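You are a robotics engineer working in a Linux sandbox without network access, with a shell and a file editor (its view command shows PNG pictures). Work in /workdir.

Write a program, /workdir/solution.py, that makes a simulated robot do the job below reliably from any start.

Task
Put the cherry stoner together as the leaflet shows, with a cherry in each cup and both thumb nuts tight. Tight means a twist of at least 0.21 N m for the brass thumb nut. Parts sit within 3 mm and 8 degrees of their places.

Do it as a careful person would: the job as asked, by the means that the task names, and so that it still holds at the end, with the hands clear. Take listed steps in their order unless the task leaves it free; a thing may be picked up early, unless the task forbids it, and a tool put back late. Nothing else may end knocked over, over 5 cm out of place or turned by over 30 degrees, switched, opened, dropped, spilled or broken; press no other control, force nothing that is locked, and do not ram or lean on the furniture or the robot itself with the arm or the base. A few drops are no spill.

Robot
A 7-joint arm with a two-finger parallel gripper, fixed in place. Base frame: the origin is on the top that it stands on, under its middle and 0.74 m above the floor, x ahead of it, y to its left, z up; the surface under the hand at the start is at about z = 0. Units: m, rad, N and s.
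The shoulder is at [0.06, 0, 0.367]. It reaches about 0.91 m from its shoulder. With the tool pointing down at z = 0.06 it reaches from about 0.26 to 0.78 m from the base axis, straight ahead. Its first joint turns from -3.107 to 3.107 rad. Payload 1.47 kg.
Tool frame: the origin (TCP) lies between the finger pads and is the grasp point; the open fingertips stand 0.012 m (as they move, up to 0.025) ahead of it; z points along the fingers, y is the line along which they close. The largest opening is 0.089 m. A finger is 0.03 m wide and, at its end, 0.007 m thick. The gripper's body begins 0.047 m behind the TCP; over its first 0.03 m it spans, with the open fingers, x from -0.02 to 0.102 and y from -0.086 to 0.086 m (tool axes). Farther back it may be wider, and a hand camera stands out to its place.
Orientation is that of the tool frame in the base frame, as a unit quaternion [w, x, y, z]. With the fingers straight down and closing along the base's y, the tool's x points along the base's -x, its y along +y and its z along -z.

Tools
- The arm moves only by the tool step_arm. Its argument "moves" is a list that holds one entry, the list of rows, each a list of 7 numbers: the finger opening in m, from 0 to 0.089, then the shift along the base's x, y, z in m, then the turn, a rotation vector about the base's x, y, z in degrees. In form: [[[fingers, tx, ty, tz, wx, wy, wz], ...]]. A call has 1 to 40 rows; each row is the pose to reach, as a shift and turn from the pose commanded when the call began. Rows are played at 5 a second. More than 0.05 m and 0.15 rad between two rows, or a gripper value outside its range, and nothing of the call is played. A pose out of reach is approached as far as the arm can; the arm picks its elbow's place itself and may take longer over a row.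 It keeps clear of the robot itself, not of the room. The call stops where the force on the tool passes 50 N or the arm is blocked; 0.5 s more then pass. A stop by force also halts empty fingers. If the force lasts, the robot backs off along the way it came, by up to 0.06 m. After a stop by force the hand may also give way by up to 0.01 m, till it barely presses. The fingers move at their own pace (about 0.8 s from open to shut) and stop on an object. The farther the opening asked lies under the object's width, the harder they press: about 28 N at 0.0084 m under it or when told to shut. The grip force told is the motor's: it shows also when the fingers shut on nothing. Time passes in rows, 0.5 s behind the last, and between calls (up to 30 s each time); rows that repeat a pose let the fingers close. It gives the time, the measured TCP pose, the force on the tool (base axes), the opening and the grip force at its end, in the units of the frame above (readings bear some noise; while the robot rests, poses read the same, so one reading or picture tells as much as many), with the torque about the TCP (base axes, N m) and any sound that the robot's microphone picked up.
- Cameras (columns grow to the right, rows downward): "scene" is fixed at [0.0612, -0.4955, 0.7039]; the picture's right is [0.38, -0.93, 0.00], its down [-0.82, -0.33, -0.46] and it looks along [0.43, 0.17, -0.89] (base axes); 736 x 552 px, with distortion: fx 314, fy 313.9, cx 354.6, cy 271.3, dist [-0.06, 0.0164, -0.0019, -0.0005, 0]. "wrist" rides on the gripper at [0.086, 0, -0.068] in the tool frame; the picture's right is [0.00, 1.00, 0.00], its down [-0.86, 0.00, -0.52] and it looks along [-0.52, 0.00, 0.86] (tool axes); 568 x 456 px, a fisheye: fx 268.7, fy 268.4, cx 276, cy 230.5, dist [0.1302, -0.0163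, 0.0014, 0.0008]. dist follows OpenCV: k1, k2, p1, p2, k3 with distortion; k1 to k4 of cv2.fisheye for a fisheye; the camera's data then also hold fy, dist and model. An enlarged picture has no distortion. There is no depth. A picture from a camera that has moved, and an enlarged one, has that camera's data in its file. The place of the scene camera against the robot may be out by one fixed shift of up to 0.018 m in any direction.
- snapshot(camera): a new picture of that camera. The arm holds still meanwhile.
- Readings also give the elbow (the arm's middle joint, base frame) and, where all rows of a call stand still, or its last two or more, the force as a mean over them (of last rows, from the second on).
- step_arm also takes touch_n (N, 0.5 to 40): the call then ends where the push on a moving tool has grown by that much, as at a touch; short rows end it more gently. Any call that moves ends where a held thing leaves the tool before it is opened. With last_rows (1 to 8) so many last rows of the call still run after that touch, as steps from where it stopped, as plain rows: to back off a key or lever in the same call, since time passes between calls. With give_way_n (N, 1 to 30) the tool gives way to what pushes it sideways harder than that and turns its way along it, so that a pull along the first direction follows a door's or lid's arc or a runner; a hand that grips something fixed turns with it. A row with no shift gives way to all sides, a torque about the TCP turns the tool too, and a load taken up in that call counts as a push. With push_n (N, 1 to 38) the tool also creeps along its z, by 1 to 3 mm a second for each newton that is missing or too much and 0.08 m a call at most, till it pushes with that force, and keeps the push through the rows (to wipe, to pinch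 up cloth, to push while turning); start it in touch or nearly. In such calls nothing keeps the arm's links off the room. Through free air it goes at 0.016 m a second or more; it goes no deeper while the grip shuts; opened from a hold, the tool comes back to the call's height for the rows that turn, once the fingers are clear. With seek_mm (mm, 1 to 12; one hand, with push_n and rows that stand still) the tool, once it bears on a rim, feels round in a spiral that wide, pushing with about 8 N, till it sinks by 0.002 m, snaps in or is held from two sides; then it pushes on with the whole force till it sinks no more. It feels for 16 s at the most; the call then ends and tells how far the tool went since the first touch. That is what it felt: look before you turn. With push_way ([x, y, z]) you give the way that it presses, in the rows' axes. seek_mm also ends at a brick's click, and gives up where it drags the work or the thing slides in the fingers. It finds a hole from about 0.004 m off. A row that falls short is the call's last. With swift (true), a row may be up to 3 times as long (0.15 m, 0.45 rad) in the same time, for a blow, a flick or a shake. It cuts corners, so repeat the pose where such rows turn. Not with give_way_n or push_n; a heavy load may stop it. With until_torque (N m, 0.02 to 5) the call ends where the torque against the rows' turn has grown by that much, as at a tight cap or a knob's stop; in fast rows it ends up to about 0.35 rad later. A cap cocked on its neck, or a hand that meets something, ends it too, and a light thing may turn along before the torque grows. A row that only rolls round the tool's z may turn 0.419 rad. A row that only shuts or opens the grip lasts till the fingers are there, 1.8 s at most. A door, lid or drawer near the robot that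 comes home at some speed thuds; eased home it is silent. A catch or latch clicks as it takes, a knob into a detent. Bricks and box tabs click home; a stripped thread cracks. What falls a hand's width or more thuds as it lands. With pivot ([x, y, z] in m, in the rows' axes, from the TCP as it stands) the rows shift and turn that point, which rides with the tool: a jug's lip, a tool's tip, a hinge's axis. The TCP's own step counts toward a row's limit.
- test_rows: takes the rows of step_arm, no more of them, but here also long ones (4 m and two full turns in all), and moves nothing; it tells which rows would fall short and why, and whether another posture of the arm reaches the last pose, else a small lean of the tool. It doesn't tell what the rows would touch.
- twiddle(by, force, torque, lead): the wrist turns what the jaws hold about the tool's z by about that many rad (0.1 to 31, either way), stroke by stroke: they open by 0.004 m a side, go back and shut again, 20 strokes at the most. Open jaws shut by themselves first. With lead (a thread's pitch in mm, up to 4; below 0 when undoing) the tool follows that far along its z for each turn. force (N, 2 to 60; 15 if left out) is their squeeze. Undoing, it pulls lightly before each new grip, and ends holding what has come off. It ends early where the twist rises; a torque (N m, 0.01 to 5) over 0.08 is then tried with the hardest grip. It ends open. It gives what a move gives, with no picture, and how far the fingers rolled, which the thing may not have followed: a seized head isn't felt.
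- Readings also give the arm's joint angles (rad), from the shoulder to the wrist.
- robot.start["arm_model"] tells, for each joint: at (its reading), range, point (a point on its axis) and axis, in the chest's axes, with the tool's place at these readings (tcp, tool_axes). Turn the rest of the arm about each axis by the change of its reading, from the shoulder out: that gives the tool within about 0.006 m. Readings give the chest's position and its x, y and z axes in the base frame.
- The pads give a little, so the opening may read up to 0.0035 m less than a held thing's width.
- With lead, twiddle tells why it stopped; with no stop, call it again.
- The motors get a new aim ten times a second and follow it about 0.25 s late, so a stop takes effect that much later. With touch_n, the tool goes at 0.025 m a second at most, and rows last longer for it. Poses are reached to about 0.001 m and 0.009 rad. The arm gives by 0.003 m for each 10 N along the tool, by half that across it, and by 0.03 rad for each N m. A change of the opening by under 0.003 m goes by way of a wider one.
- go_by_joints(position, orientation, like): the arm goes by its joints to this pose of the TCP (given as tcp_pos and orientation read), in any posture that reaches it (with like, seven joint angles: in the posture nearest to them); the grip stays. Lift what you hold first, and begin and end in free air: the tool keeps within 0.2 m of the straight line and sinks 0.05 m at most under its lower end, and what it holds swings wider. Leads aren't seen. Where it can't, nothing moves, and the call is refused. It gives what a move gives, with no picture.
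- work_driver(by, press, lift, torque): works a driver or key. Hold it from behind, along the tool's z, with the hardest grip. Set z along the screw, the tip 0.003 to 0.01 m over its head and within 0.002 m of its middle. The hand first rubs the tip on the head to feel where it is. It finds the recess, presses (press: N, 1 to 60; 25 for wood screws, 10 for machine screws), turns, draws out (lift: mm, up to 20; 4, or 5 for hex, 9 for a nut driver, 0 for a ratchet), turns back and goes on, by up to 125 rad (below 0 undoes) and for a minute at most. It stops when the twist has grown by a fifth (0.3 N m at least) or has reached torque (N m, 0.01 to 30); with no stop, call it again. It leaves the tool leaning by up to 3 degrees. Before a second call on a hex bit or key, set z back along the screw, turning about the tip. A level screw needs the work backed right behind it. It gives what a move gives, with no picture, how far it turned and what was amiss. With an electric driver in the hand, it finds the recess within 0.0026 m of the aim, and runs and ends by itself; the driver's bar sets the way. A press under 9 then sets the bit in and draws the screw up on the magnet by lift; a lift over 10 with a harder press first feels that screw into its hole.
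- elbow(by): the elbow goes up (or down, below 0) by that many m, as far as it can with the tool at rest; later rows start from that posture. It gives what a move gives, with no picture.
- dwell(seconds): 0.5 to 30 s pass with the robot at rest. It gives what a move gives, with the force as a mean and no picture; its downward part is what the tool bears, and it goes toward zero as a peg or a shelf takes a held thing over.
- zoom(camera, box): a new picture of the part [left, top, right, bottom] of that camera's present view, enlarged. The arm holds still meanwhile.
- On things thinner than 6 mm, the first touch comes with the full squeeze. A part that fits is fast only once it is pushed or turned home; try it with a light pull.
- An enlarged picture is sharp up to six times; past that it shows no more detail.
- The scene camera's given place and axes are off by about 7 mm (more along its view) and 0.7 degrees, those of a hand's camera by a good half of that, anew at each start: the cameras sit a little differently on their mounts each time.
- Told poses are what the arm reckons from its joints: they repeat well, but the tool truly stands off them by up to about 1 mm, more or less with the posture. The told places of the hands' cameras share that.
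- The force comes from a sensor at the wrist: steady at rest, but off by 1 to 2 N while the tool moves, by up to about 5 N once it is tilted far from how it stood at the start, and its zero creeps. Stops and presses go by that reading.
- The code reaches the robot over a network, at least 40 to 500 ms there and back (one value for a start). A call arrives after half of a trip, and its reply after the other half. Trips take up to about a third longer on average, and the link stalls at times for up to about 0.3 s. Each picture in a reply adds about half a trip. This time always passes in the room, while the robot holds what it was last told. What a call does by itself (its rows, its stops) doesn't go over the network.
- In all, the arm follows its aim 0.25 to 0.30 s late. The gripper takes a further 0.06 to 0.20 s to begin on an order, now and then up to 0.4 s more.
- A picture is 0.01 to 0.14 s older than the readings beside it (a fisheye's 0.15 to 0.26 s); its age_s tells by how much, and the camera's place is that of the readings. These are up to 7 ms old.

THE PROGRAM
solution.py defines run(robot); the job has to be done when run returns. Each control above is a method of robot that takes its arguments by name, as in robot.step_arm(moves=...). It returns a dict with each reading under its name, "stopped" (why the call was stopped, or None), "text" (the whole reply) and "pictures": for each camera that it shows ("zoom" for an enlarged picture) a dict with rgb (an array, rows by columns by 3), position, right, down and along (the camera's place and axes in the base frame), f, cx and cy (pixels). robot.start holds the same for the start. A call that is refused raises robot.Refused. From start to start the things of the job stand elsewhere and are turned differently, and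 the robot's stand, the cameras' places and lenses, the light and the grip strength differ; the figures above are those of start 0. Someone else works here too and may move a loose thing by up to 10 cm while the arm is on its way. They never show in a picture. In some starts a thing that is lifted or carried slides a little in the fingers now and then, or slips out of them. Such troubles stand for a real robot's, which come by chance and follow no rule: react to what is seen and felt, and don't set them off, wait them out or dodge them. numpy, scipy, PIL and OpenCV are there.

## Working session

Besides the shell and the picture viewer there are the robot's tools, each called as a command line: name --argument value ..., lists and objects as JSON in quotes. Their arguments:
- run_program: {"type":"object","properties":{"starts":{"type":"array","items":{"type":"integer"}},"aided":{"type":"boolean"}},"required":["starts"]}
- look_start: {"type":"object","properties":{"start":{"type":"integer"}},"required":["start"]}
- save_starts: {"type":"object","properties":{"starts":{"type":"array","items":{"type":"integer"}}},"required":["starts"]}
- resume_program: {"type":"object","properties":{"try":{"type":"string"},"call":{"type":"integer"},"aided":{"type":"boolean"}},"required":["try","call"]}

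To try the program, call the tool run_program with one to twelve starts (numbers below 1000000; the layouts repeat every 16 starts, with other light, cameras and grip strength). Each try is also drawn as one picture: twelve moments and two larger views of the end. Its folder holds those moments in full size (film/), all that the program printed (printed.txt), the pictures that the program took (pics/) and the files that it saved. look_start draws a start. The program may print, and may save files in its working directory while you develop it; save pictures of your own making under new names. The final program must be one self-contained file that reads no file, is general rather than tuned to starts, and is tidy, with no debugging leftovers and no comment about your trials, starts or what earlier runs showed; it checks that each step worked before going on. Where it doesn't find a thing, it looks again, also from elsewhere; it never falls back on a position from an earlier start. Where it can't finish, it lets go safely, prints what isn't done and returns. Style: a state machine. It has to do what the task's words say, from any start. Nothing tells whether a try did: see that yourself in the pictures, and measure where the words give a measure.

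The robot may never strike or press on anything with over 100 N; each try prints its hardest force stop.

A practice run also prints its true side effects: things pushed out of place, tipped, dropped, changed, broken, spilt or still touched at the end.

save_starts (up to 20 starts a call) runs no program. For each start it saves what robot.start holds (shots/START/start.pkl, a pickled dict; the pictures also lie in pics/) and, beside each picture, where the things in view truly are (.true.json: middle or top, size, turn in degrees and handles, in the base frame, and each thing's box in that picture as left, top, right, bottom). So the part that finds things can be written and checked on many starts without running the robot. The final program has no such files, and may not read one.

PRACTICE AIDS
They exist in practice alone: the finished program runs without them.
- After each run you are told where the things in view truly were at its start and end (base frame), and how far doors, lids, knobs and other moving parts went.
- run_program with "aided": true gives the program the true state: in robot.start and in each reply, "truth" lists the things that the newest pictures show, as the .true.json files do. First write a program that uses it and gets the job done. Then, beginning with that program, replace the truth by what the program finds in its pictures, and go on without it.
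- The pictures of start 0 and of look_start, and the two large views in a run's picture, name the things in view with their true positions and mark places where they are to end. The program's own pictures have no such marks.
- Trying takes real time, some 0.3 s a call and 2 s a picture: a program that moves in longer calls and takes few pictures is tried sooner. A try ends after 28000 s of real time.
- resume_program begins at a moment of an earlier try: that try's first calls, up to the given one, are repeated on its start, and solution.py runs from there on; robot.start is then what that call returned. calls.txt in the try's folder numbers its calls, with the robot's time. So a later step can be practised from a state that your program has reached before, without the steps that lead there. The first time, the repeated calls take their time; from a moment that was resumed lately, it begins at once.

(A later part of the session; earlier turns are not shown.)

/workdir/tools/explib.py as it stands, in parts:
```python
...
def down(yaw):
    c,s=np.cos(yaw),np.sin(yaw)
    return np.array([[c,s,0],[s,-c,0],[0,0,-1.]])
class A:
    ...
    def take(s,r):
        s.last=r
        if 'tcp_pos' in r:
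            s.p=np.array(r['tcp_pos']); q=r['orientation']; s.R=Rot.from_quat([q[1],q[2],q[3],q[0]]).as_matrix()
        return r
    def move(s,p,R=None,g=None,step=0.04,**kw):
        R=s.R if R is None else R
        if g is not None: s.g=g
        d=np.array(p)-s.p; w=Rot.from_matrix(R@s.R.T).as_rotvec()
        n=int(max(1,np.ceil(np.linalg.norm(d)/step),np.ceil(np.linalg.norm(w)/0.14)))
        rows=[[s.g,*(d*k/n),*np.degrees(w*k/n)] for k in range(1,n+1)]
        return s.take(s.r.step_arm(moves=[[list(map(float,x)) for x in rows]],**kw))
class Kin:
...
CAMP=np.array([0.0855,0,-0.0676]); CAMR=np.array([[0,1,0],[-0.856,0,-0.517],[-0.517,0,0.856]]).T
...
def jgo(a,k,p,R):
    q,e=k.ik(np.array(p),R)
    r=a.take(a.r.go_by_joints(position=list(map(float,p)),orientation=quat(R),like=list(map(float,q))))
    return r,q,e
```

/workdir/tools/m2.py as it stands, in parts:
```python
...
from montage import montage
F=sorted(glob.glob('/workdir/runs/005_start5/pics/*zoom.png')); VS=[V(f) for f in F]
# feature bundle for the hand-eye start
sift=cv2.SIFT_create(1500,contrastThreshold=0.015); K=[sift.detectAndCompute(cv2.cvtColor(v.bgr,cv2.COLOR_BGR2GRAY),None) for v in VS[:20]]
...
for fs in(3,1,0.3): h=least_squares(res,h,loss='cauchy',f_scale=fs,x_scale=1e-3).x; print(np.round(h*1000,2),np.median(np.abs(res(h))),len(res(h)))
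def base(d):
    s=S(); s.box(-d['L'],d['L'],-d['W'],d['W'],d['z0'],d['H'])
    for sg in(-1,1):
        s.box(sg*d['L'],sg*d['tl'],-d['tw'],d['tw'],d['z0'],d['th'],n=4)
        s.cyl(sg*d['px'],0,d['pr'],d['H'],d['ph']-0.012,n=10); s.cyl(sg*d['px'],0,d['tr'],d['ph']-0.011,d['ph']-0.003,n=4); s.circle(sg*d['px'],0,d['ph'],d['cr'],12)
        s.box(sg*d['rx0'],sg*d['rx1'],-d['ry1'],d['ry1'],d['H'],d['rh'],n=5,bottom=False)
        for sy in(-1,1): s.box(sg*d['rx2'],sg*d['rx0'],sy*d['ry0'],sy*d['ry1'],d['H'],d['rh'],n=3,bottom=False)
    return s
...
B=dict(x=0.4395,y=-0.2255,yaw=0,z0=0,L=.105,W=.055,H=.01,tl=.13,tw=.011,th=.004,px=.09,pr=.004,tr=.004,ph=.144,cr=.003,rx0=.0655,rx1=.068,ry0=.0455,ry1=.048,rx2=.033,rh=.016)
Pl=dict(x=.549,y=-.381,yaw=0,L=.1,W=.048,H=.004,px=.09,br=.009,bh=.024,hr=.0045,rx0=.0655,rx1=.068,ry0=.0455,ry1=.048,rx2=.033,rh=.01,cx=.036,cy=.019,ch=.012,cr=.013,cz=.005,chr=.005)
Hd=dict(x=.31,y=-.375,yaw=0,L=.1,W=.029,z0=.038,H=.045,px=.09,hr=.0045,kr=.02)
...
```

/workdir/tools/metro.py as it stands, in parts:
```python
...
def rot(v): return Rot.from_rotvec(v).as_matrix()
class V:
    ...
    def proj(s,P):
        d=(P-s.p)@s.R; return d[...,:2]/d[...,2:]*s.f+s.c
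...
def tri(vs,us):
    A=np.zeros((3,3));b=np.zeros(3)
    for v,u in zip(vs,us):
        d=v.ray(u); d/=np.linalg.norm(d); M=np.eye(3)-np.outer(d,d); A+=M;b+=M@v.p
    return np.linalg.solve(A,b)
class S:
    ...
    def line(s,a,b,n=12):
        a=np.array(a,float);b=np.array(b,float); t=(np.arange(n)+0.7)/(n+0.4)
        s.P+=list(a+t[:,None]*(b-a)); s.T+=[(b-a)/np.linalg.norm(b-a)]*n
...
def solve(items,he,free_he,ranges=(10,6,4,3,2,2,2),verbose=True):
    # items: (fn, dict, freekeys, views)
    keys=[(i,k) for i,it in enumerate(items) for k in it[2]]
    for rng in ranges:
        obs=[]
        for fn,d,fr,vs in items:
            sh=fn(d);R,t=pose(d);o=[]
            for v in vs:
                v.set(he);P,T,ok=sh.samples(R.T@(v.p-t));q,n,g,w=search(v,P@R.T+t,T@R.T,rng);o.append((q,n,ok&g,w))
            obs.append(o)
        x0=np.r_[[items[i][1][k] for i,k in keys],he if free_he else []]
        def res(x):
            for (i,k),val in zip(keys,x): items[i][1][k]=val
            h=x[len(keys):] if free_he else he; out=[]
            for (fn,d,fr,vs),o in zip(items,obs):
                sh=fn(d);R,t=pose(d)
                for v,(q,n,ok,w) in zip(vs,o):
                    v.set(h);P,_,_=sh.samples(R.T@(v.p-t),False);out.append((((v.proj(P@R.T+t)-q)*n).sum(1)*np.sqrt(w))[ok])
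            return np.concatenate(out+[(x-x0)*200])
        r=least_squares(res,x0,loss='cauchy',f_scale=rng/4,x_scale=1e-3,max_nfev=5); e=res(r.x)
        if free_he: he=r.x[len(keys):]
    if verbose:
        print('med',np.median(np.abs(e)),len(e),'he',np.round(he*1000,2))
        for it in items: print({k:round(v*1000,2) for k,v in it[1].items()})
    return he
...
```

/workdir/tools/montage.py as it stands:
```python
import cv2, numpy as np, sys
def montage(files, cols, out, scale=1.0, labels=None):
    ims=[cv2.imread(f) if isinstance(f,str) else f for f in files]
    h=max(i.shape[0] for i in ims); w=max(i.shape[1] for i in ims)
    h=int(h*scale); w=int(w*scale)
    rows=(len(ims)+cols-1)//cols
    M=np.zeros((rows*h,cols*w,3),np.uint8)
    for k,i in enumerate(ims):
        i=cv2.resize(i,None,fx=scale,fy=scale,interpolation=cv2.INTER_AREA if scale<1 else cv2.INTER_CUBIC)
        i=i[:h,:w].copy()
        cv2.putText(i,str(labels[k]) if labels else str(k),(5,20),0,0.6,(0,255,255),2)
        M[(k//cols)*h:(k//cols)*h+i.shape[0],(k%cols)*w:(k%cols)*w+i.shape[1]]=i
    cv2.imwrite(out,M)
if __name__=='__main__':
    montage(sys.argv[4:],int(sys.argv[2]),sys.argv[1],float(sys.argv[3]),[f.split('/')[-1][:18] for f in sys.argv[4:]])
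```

View /workdir/viz/a.png

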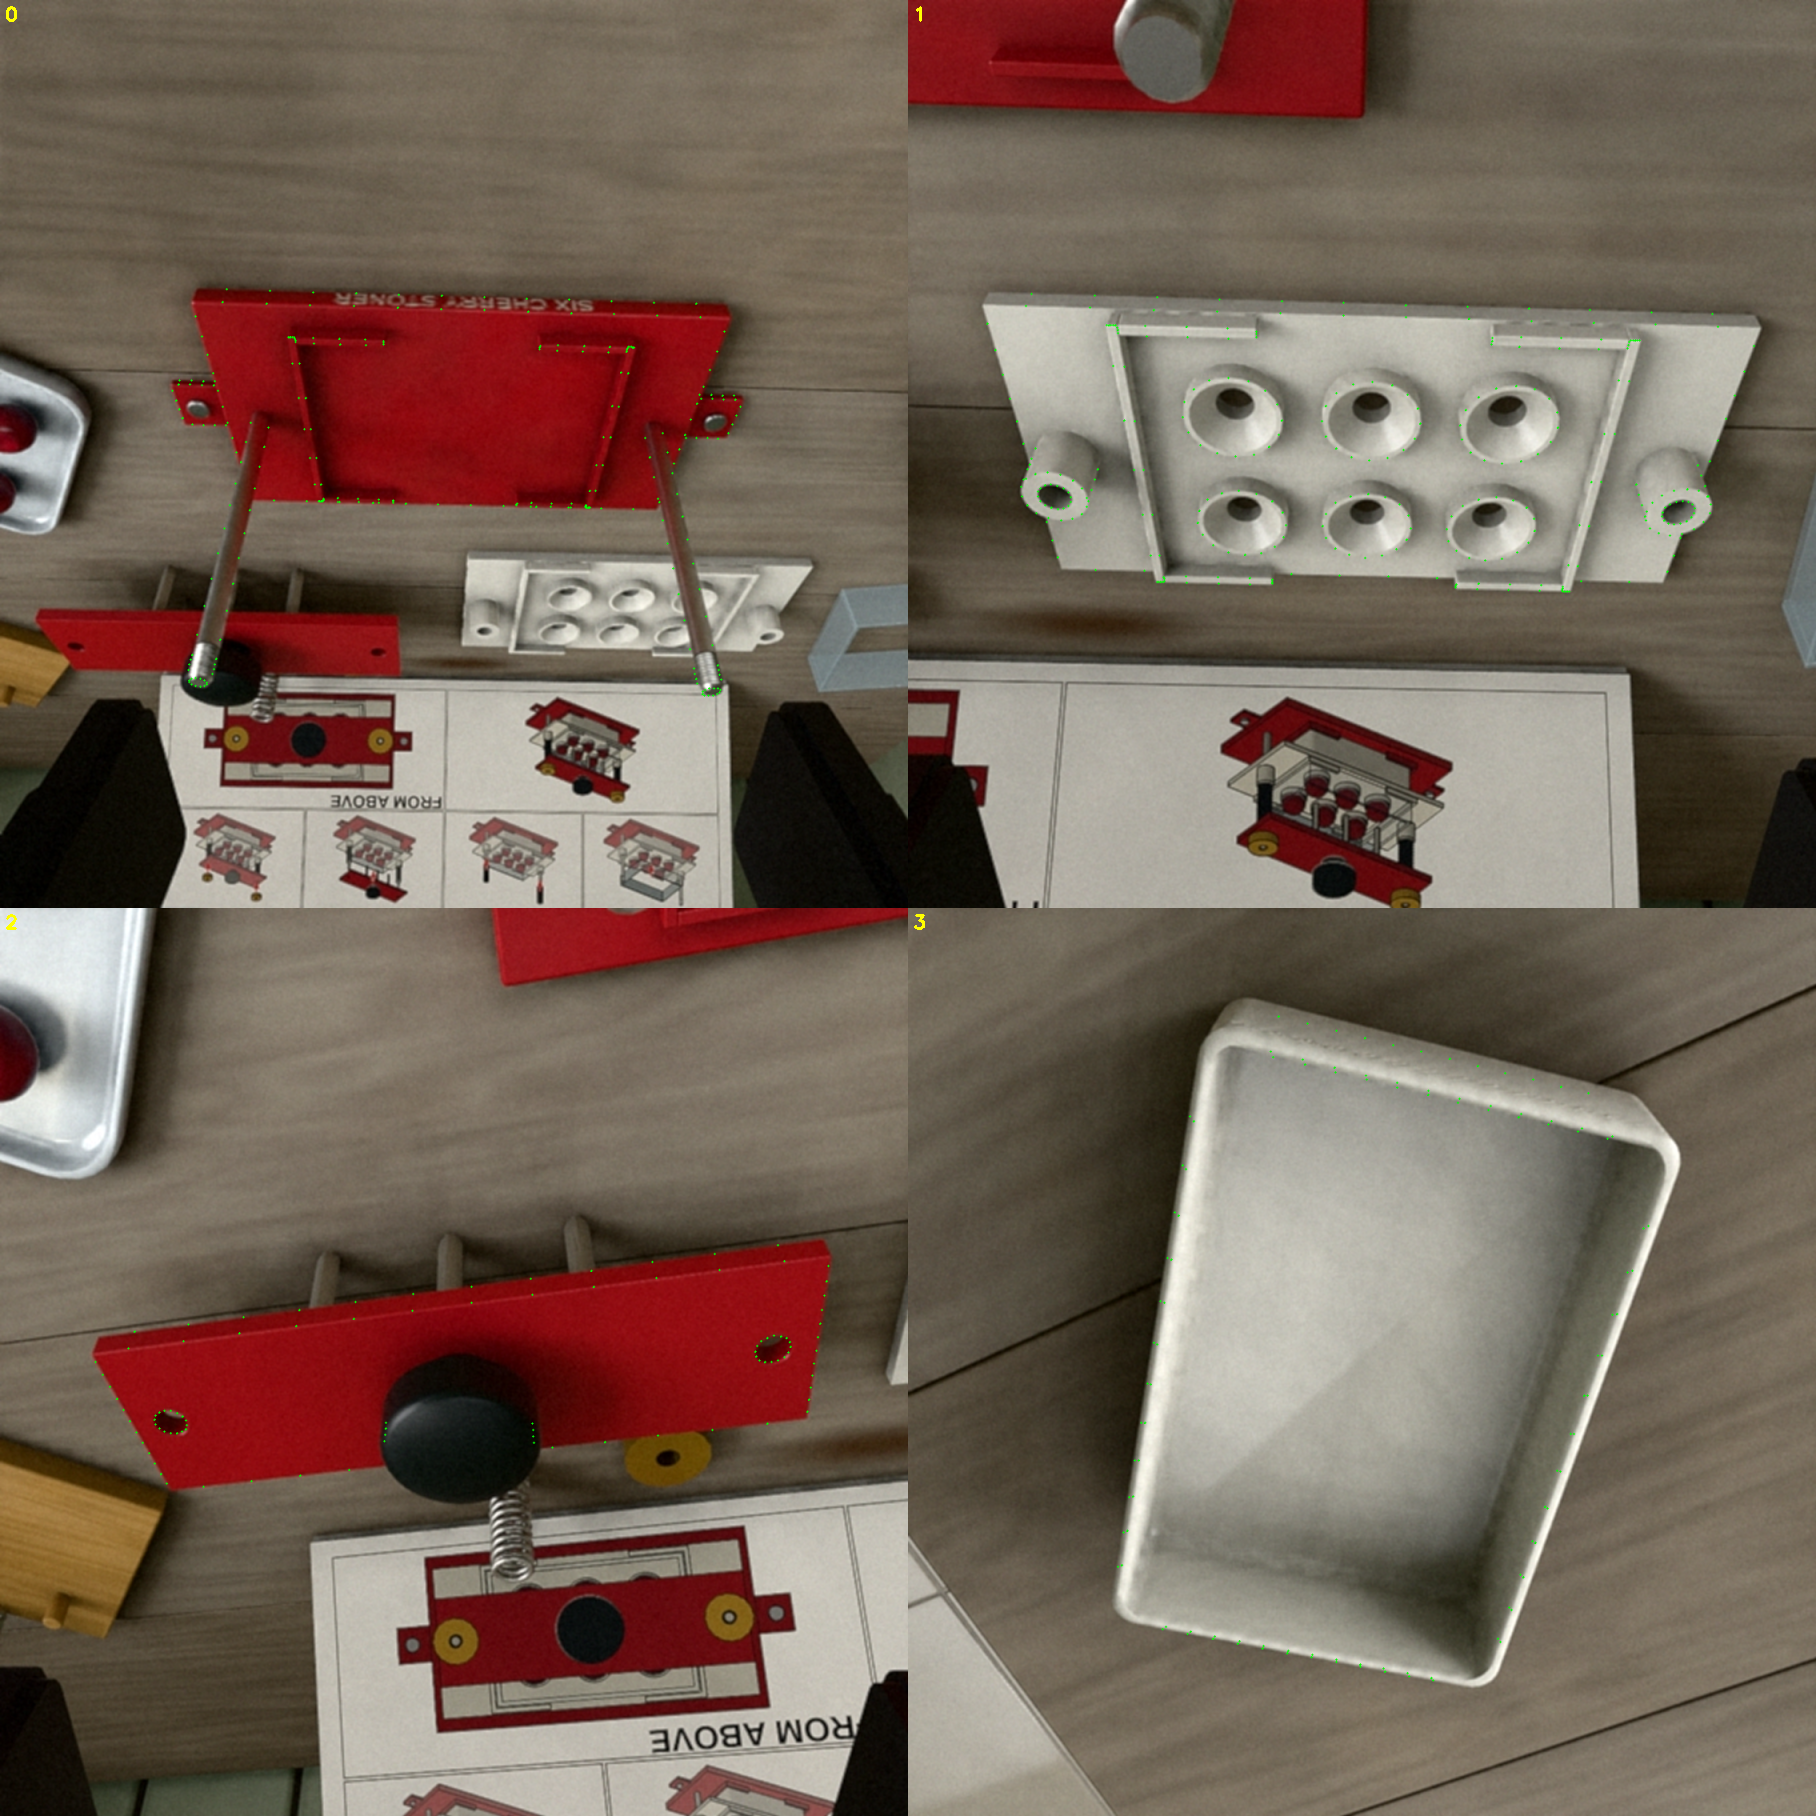

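```bash
cd /workdir && sed -i 's/return rot(\[0,0,d\[.yaw.\]\]),np.array(\[d\[.x.\],d\[.y.\],0\])/return rot([0,0,d["yaw"]]),np.array([d["x"],d["y"],d.get("z",0)])/; s/round(v\*1000,2)/float(round(v*1000,2))/' tools/metro.py && python3 - <<'E'
src=open('/workdir/tools/m2.py').read()
pre=src[:src.index('# feature')]+src[src.index('def base'):src.index("xy=['x'")]
open('/workdir/tools/m2pre.py','w').write(pre)
E
cat > tools/m3.py <<'E'
exec(open('/workdir/tools/m2pre.py').read())
h=np.array([-0.49,3.57,-4.67,1.09,-1.79,-3.45])/1000
B.update(x=.4383,y=-.2249,L=.106,W=.058,H=.009,tl=.129,tw=.012,th=.003,rx0=.066,rx1=.069,ry0=.046,ry1=.049,rx2=.031,rh=.0167,z=0)
Pl.update(x=.5476,y=-.3811,L=.102,W=.05,H=.006,rx0=.066,rx1=.069,ry0=.046,ry1=.049,rx2=.031,rh=.012,cx=.0388,cy=.0204,ch=.0126,cr=.0138,z=0)
Hd.update(x=.3085,y=-.3748,L=.102,W=.0295,z0=.0364,H=.0437)
h=solve([(base,B,[k for k in B if k!='z0'],VS[:9]),(plate,Pl,list(Pl),VS[9:15]),(head,Hd,list(Hd),VS[15:20])],h,True,(4,3,3,3,2,2,2,2))
Pl.update(L=.1,W=.049,px=.088,cx=.038,cy=.02,rx0=.065,rx1=.068,ry0=.045,ry1=.048);Hd.update(L=.1,W=.029,px=.088);B.update(px=.088,L=.104,W=.057,rx0=.065,rx1=.068,ry0=.045,ry1=.048);h[2]=0.001
h=solve([(base,B,[k for k in B if k not in('z0',)],VS[:9]),(plate,Pl,[k for k in Pl if k not in 'LW'],VS[9:15]),(head,Hd,[k for k in Hd if k not in 'LW'],VS[15:20])],h,True,(6,4,3,3,3,2,2,2,2))
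E
python3 tools/m3.py
```

```text
med 0.2948280275667161 4642 he [ -0.68   5.47 -17.84   1.67  -1.2   -2.92]
{'x': 438.4, 'y': -225.12, 'yaw': 0.8, 'z0': 0.0, 'L': 110.48, 'W': 60.55, 'H': 9.52, 'tl': 134.53, 'tw': 12.46, 'th': 3.28, 'px': 93.51, 'pr': 4.13, 'tr': 4.3, 'ph': 150.99, 'cr': 3.18, 'rx0': 69.19, 'rx1': 72.2, 'ry0': 47.99, 'ry1': 50.82, 'rx2': 32.63, 'rh': 17.92, 'z': -2.55}
{'x': 547.65, 'y': -381.15, 'yaw': 0.08, 'L': 106.88, 'W': 52.39, 'H': 6.1, 'px': 93.96, 'br': 9.66, 'bh': 25.43, 'hr': 4.85, 'rx0': 69.44, 'rx1': 72.53, 'ry0': 48.05, 'ry1': 51.23, 'rx2': 32.02, 'rh': 12.31, 'cx': 40.57, 'cy': 21.35, 'ch': 13.01, 'cr': 14.41, 'cz': 5.0, 'chr': 5.0, 'z': -0.15}
{'x': 308.48, 'y': -374.86, 'yaw': 0.78, 'L': 106.68, 'W': 30.87, 'z0': 36.22, 'H': 43.92, 'px': 94.03, 'hr': 5.08, 'kr': 23.12}
med 0.41048684784712075 4532 he [-0.41  2.76  1.04  0.83 -2.08 -4.86]
{'x': 438.35, 'y': -224.85, 'yaw': 1.71, 'z0': 0.0, 'L': 104.53, 'W': 56.87, 'H': 10.65, 'tl': 130.03, 'tw': 13.93, 'th': -0.35, 'px': 87.94, 'pr': 3.89, 'tr': 4.04, 'ph': 143.48, 'cr': 2.99, 'rx0': 67.12, 'rx1': 67.11, 'ry0': 46.92, 'ry1': 46.97, 'rx2': 31.01, 'rh': 14.98, 'z': -1.06}
{'x': 547.61, 'y': -381.12, 'yaw': 1.62, 'L': 100.0, 'W': 49.0, 'H': 6.1, 'px': 88.03, 'br': 9.05, 'bh': 24.02, 'hr': 4.55, 'rx0': 66.01, 'rx1': 68.88, 'ry0': 47.08, 'ry1': 49.51, 'rx2': 30.46, 'rh': 8.44, 'cx': 38.34, 'cy': 20.0, 'ch': 8.61, 'cr': 13.67, 'cz': 5.0, 'chr': 5.0, 'z': 0.15}
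{'x': 308.44, 'y': -374.83, 'yaw': 2.6, 'L': 100.0, 'W': 29.0, 'z0': 36.63, 'H': 43.62, 'px': 88.03, 'hr': 4.76, 'kr': 21.69}/workdir/tools/metro.py:42: RuntimeWarning: invalid value encountered in arccos
  d=c[:2]-[x,y]; L=np.linalg.norm(d); a=np.arctan2(d[1],d[0]); b=np.arccos(min(1,r/L))
```

```bash
cd /workdir
cat tools/explib.py > solution.py; cat >> solution.py <<'E'
def scene_zoom(robot,P,rad):
    c=robot.start['pictures']['scene']; d=np.array([c['right'],c['down'],c['along']])@(np.array(P)-c['position']); x=d[:2]/d[2]; r2=x@x
    u=x*(1+c['dist'][0]*r2+c['dist'][1]*r2*r2)*c['f']+[c['cx'],c['cy']]; h=c['f']*rad/d[2]
    return robot.zoom(camera='scene',box=[int(max(0,u[0]-h)),int(max(0,u[1]-h)),int(min(736,u[0]+h)),int(min(552,u[1]+h))])
def run(robot):
    a=A(robot); k=Kin(robot.start)
    c=robot.start['pictures']['scene']; P=c['position']+0.5*(c['along']+0.05*c['down']); print(P)
    v=P-c['position']; v/=np.linalg.norm(v)
    z=np.array([0,0,-1.]); z-=v*(z@v); z/=np.linalg.norm(z); out=[]
    for name,x in (('front',-v),('side',np.cross(z,v)),('back',v)):
        R=np.c_[x,np.cross(z,x),z]; p=P+0.05*z
        r,q,e=jgo(a,k,p,R); print(name,r['joint angles'],e)
        for g in ((0.089,0.067,0.045,0.025,0.0) if name=='front' else (0.089,0.0)):
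            r=a.move(p,R,g=g); r=a.take(robot.dwell(seconds=1)); scene_zoom(robot,p-0.07*z,0.12); out.append((name,g,a.p,a.R,r['finger_gap']))
            if name=='front': robot.snapshot(camera='wrist')
    pickle.dump(out,open('g.pkl','wb'))
    r,q,e=jgo(a,k,[0.3,0.25,0.25],down(0.7))
    for yaw,p in ((0.7,[0.3,0.25,0.3]),(0,[0.35,0.0,0.35]),(-0.7,[0.25,-0.15,0.35])):
        a.move(p,down(yaw),g=0.089); robot.dwell(seconds=0.5); robot.zoom(camera='wrist',box=[60,40,500,420])
    a.move([0.35,0.28,0.25],down(0.7))
    for g in (0.089,0.067,0.045,0.03,0.016,0.005):
        a.move([0.35,0.28,0.04],down(0.7),g=g); r=a.take(robot.dwell(seconds=1)); t0=r['t']; f0=r['mean force']
        r=a.move([0.35,0.28,0.0],down(0.7),touch_n=3,step=0.002); print(g,r['finger_gap'],r['stopped'],r['tcp_pos'],r['force'],r['t']-t0)
        r=a.take(robot.dwell(seconds=1)); print('   ',r['tcp_pos'],r['mean force'],f0)
    print(r['text'])
E
```

```text
(no output)
```

run_program --starts '[6]'

```text
start 6: the program ran to its end; ended at 119 s after 70 calls; force stops 0; side effects: none; picture: runs/006_start6/film.png
truly, at the start (base frame, m): white stone tub middle [0.611, 0.359, 0.018], turned -15.0 degrees; white cup plate middle [0.663, 0.144, 0.012], turned -134.0 degrees; ripe cherry middle [0.314, 0.002, 0.014], turned -102.0 degrees; ripe cherry middle [0.305, -0.048, 0.014], turned -35.0 degrees; ripe cherry middle [0.295, -0.097, 0.014], turned 32.0 degrees; ripe cherry middle [0.264, 0.015, 0.014], turned 99.0 degrees; ripe cherry middle [0.252, -0.036, 0.014], turned 166.0 degrees; ripe cherry middle [0.241, -0.087, 0.014], turned -127.0 degrees; clear splash guard middle [0.813, 0.259, 0.014], turned 129.0 degrees; red punch head middle [0.466,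 -0.008, 0.038], turned -41.0 degrees; coil spring middle [0.45, -0.286, 0.025], turned -43.0 degrees; coil spring middle [0.386, -0.225, 0.025], turned 43.0 degrees; brass thumb nut middle [0.497, -0.221, 0.008], turned -86.0 degrees; brass thumb nut middle [0.358, -0.285, 0.008], turned -57.0 degrees; stoner leaflet middle [0.724, -0.064, 0.133], turned -136.0 degrees; shallow cherry dish middle [0.279, -0.042, 0.006], turned -102.0 degrees
truly, at the end (base frame, m): white stone tub middle [0.611, 0.359, 0.018], turned -15.0 degrees; white cup plate middle [0.663, 0.144, 0.012], turned -134.0 degrees; ripe cherry middle [0.314, 0.002, 0.014], turned -102.0 degrees; ripe cherry middle [0.305, -0.048, 0.014], turned -35.0 degrees; ripe cherry middle [0.295, -0.097, 0.014], turned 32.0 degrees; ripe cherry middle [0.264, 0.015, 0.014], turned 99.0 degrees; ripe cherry middle [0.252, -0.036, 0.014], turned 166.0 degrees; ripe cherry middle [0.241, -0.087, 0.014], turned -127.0 degrees; clear splash guard middle [0.813, 0.259, 0.014], turned 129.0 degrees; red punch head middle [0.466, -0.008, 0.038], turned -41.0 degrees; coil spring middle [0.45, -0.286, 0.025], turned -43.0 degrees; coil spring middle [0.386, -0.225, 0.025], turned 43.0 degrees; brass thumb nut middle [0.497, -0.221, 0.008], turned -86.0 degrees; brass thumb nut middle [0.358, -0.285, 0.008], turned -57.0 degrees; shallow cherry dish middle [0.279, -0.042, 0.006], turned -102.0 degrees
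[0.3462075 0.1729725 0.275985 ]
front [0.316, -0.143, -0.01, 2.524, 0.59, 1.107, -2.365] 6.478483660407948e-06
side [0.258, -0.145, 0.045, 2.522, 0.595, 1.11, 2.344] 6.470602738194885e-06
back [0.328, -0.141, -0.024, 2.522, 0.586, 1.107, 0.78] 6.464306249189351e-06
0.089 0.0884 stopped in row 16: the force on the tool changed by as much as was asked; the commanded pose now lies on the row's line, as far along as the tool got [0.3496, 0.2798, 0.012] [0.4, -0.1, 0.9] 4.099999999999994
    [0.3494, 0.2797, 0.012] [0.49, 0.14, 0.85] [0.09, 0.03, -0.1]
0.067 0.0673 stopped in row 13: the force on the tool changed by as much as was asked; the commanded pose now lies on the row's line, as far along as the tool got [0.3505, 0.2794, 0.0193] [0.1, -0.2, 0.8] 3.5
    [0.3505, 0.2794, 0.0193] [0.31, -0.02, 0.48] [0.08, 0.04, -0.02]
0.045 0.0452 stopped in row 11: the force on the tool changed by as much as was asked; the commanded pose now lies on the row's line, as far along as the tool got [0.3505, 0.2811, 0.0231] [0.3, 0.3, 0.1] 3.0
    [0.3503, 0.2809, 0.0231] [0.12, 0.19, 0.3] [0.1, 0.13, -0.07]
0.03 0.0297 stopped in row 10: the force on the tool changed by as much as was asked; the commanded pose now lies on the row's line, as far along as the tool got [0.3496, 0.2796, 0.0247] [0.2, 0.1, 0.4] 2.9000000000000057
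    [0.3495, 0.2795, 0.0247] [0.16, 0.16, 0.25] [0.21, 0.16, -0.17]
0.016 0.0155 stopped in row 10: the force on the tool changed by as much as was asked; the commanded pose now lies on the row's line, as far along as the tool got [0.3503, 0.2801, 0.0251] [0.0, 0.0, 0.7] 2.799999999999997
    [0.3502, 0.28, 0.0251] [0.12, 0.08, 0.53] [0.06, 0.12, -0.06]
0.005 0.0053 stopped in row 10: the force on the tool changed by as much as was asked; the commanded pose now lies on the row's line, as far along as the tool got [0.3506, 0.2803, 0.0247] [0.0, 0.0, 0.3] 2.799999999999997
    [0.3506, 0.2803, 0.0247] [-0.05, 0.03, 0.28] [0.0, 0.1, -0.05]
t: 118.4
tcp_pos: [0.3506, 0.2803, 0.0247]
orientation: [0.0, 0.94, 0.342, -0.001]
force: [-0.1, -0.1, 0.2]
mean force: [-0.05, 0.03, 0.28]
torque: [0.03, -0.03, -0.01]
finger_gap: 0.0053
gripper_force: 0.1
joint angles: [0.757, 0.522, 0.007, 2.443, -0.017, 0.18, 0.082]
elbow: [0.1989, 0.132, 0.5949]
chest position: [0.0002, 0.0001, 0.3669]
chest axes: [[1.0, 0.0, 0.0], [0.0, 1.0, 0.0], [0.0, 0.0, 1.0]]
```

```bash
cd /workdir && cat > tools/g1.py <<'E'
import sys; sys.path.insert(0,'/workdir/tools')
from metro import *
from montage import montage
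import pickle
D='/workdir/runs/006_start6/'; out=pickle.load(open(glob.glob(D+'**/g.pkl',recursive=True)[0],'rb')); F=sorted(glob.glob(D+'pics/*zoom.png'))
ims=[]
for i in (0,2,4,5,6,7):
    name,g,p,R,gap=out[i]; v=V(F[i]); im=np.clip((v.bgr/255.)**0.55*255,0,255).astype(np.uint8)
    ax=R[:,0] if name=='side' else R[:,1]
    for a in range(-100,121,20):
        u=v.proj(np.array([p+ax*a/1000+R[:,2]*z for z in(0.04,-0.2)])).astype(int); cv2.line(im,tuple(u[0]),tuple(u[1]),(0,255,255) if a==0 else (0,160,0),1); cv2.putText(im,str(a),tuple(u[0]),0,0.4,(0,255,255))
    for z in range(-200,41,20):
        u=v.proj(np.array([p+ax*a+R[:,2]*z/1000 for a in(-0.1,0.12)])).astype(int); cv2.line(im,tuple(u[0]),tuple(u[1]),(0,255,255) if z==0 else (0,160,0),1); cv2.putText(im,str(z),tuple(u[0]),0,0.4,(0,255,255))
    ims.append(im[:,40:700]); print(name,g,R.T@(v.p-p))
montage(ims,3,'/workdir/viz/a.png',1.0)
montage(F[9:12]+sorted(glob.glob(D+'pics/*wrist.png'))[2:6],4,'/workdir/viz/b.png',0.85)
E
python3 tools/g1.py
```

```text
front 0.089 [ 0.50050126  0.00069263 -0.05060368]
front 0.045 [ 0.50119738 -0.00243224 -0.05021081]
front 0.0 [ 0.50024998  0.00142124 -0.0503058 ]
side 0.089 [-2.12779379e-04  4.99908965e-01 -5.17297891e-02]
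side 0.0 [-2.47679240e-04  5.01246341e-01 -4.71674052e-02]
back 0.089 [-5.00857396e-01  4.12031759e-05 -4.96704814e-02]
```

View /workdir/viz/a.png

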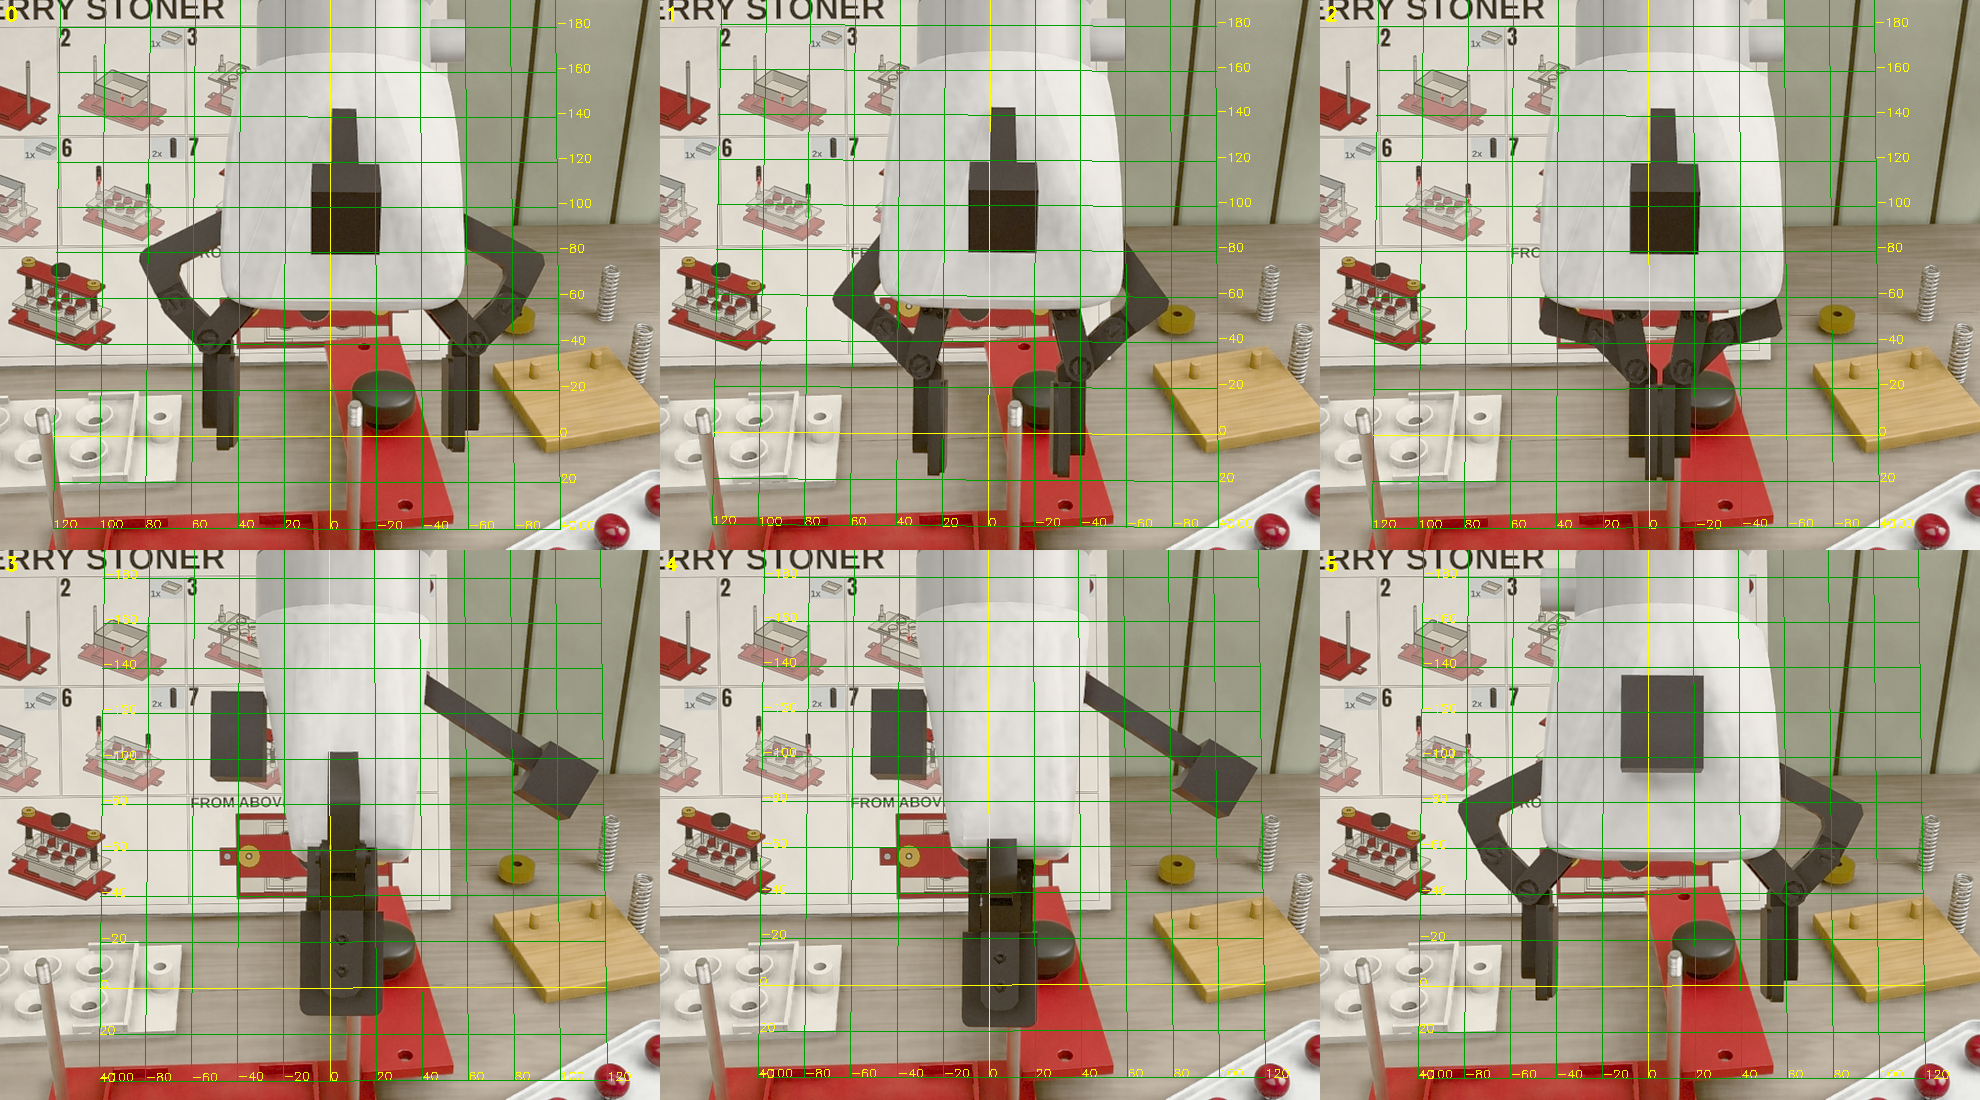

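View /workdir/viz/b.png

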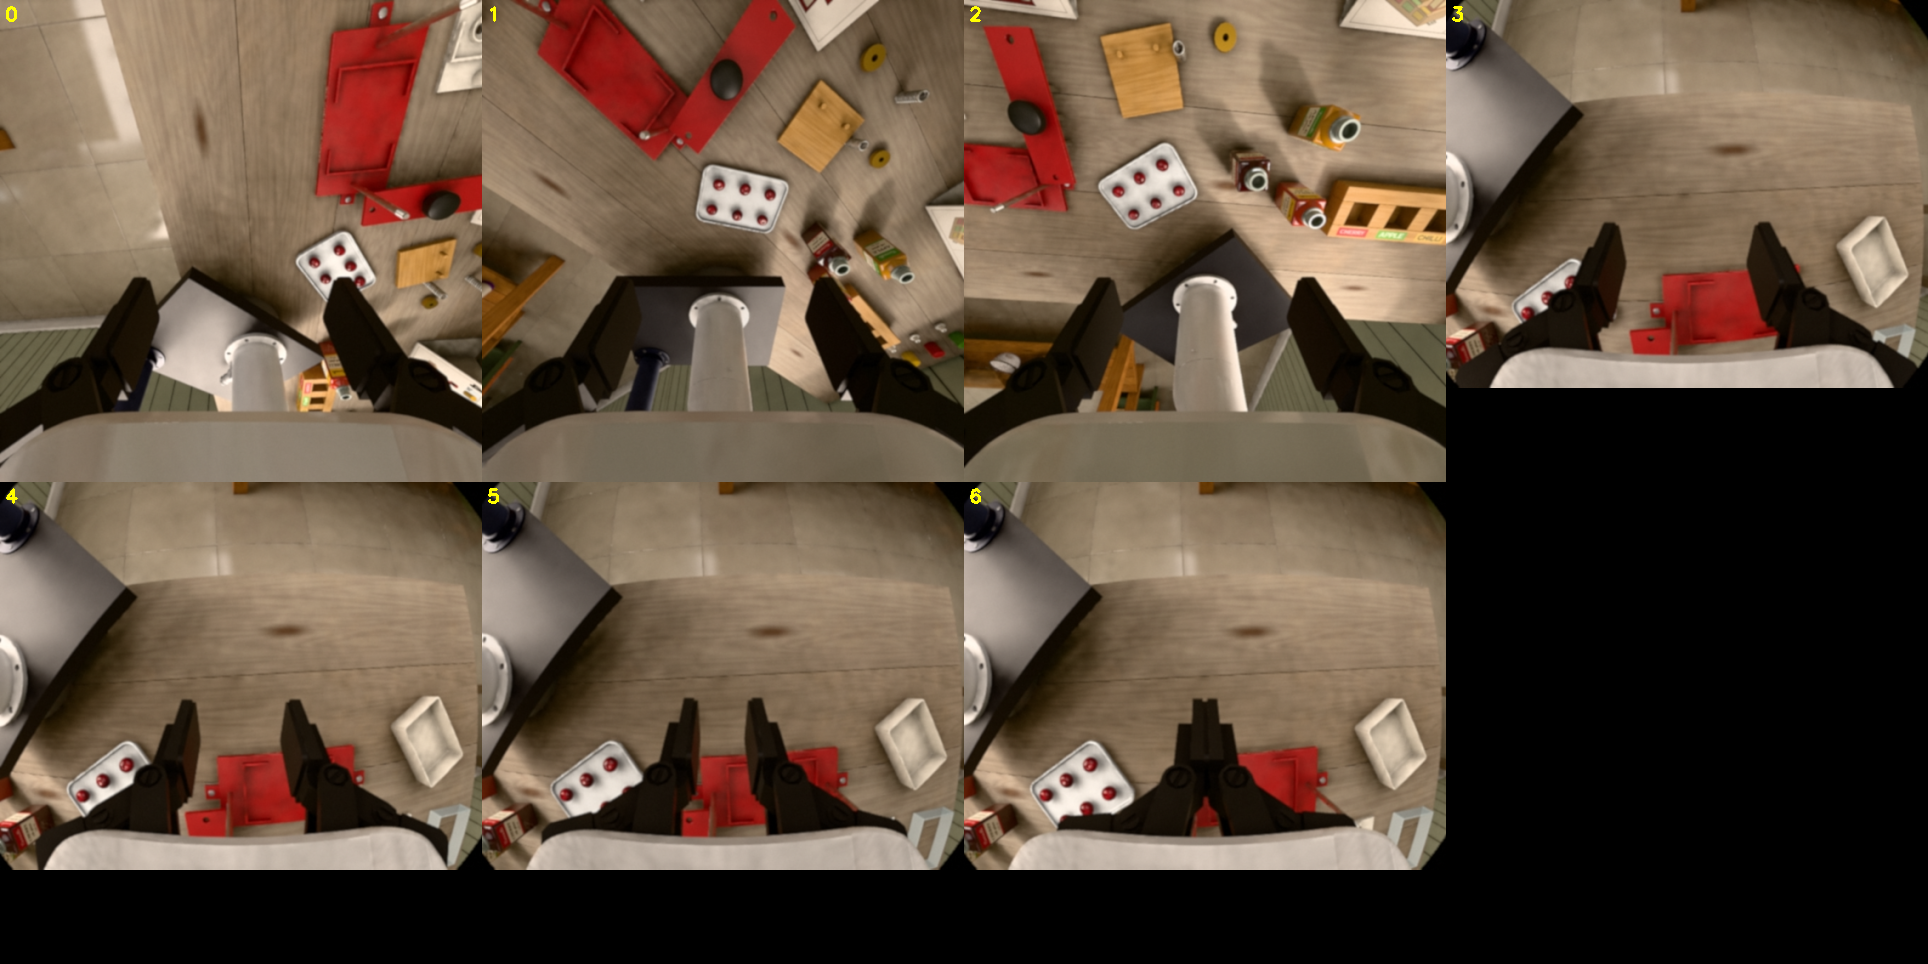

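```bash
cd /workdir
cat > tools/g2.py <<'E'
import sys; sys.path.insert(0,'/workdir/tools')
from metro import *
F=sorted(glob.glob('/workdir/runs/006_start6/pics/*zoom.png')); a,b,c=[V(f) for f in F[9:12]]; k=1/0.85
print(tri([a,b],[np.array([189,277])*k,np.array([614-482,287])*k]),tri([a,b],[np.array([193,266])*k,np.array([617-482,276])*k]))
print(tri([b,c],[np.array([784-482,287])*k,np.array([1233-964,236])*k]),tri([b,c],[np.array([781-482,276])*k,np.array([1231-964,229])*k]))
seen={}
for f in glob.glob('/workdir/shots/*/pics/*.true.json'):
    for t in json.load(open(f))['things']: seen[t['name']]=t['size']
print(seen)
E
python3 tools/g2.py
cat tools/explib.py > solution.py; cat >> solution.py <<'E'
def cam_pose(C,P,yaw,off):
    d=np.array(P)-C; d/=np.linalg.norm(d); y=np.array([np.sin(yaw),-np.cos(yaw),0]); y-=d*(y@d); y/=np.linalg.norm(y)
    Rc=np.c_[y,np.cross(d,y),d]@rot([-off,0,0]); R=Rot.from_matrix(Rc@CAMR.T).as_matrix()
    return C-R@CAMP,R
def run(robot):
    a=A(robot); k=Kin(robot.start); c=robot.start['pictures']['scene']
    hit=c['position']-c['along']*c['position'][2]/c['along'][2]; print(hit)
    T=list(robot.start['truth']); H=[t for t in T if t['name']=='red punch head']
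    b0=-0.5 if (H and H[0]['centre'][1]<-0.15) or not H else 0.3
    pol=lambda r,b,z: np.array([0.06+r*np.cos(b),r*np.sin(b),z])
    poses=[(0.33,0.29,b0+d) for d in(1.0,0.4,-0.2,-0.8,-1.3)]+[(0.48,0.55,b0+d) for d in(-1.2,-0.75)]+[(0.55,0.65,b0+d) for d in(-0.35,0.05,0.45,0.85)]
    for i,(rc,rt,b) in enumerate(poses):
        p,R=cam_pose(pol(rc,b,0.48),pol(rt,b,0),b,0.36)
        if i==0: r,q,e=jgo(a,k,p,R)
        else: r=a.move(p,R)
        a.take(robot.dwell(seconds=0.5)); r=robot.zoom(camera='wrist',box=[136,0,416,280]); T+=r['truth']
        print(np.round(a.p-p,3),a.last['joint angles'])
    U={(t['name'],tuple(t['centre'])):t for t in T}
    pickle.dump(list(U.values()),open('truth.pkl','wb'))
E
```

```text
[0.12978814 0.20866752 0.08634992] [0.13770761 0.2099218  0.06315494]
[ 0.13785987 -0.13448769  0.09732458] [ 0.1381799  -0.13488211  0.06774651]
{'white stone tub': [0.128, 0.088, 0.036], 'white cup plate': [0.2, 0.098, 0.024], 'ripe cherry': [0.024, 0.023, 0.02], 'clear splash guard': [0.128, 0.088, 0.028], 'red punch head': [0.2, 0.058, 0.075], 'coil spring': [0.016, 0.016, 0.05], 'brass thumb nut': [0.03, 0.03, 0.015], 'peg board': [0.1, 0.1, 0.026], 'stoner leaflet': [0.42, 0.193, 0.265], 'shallow cherry dish': [0.165, 0.115, 0.012], 'cherry glaze bottle': [0.046, 0.046, 0.128]}
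```

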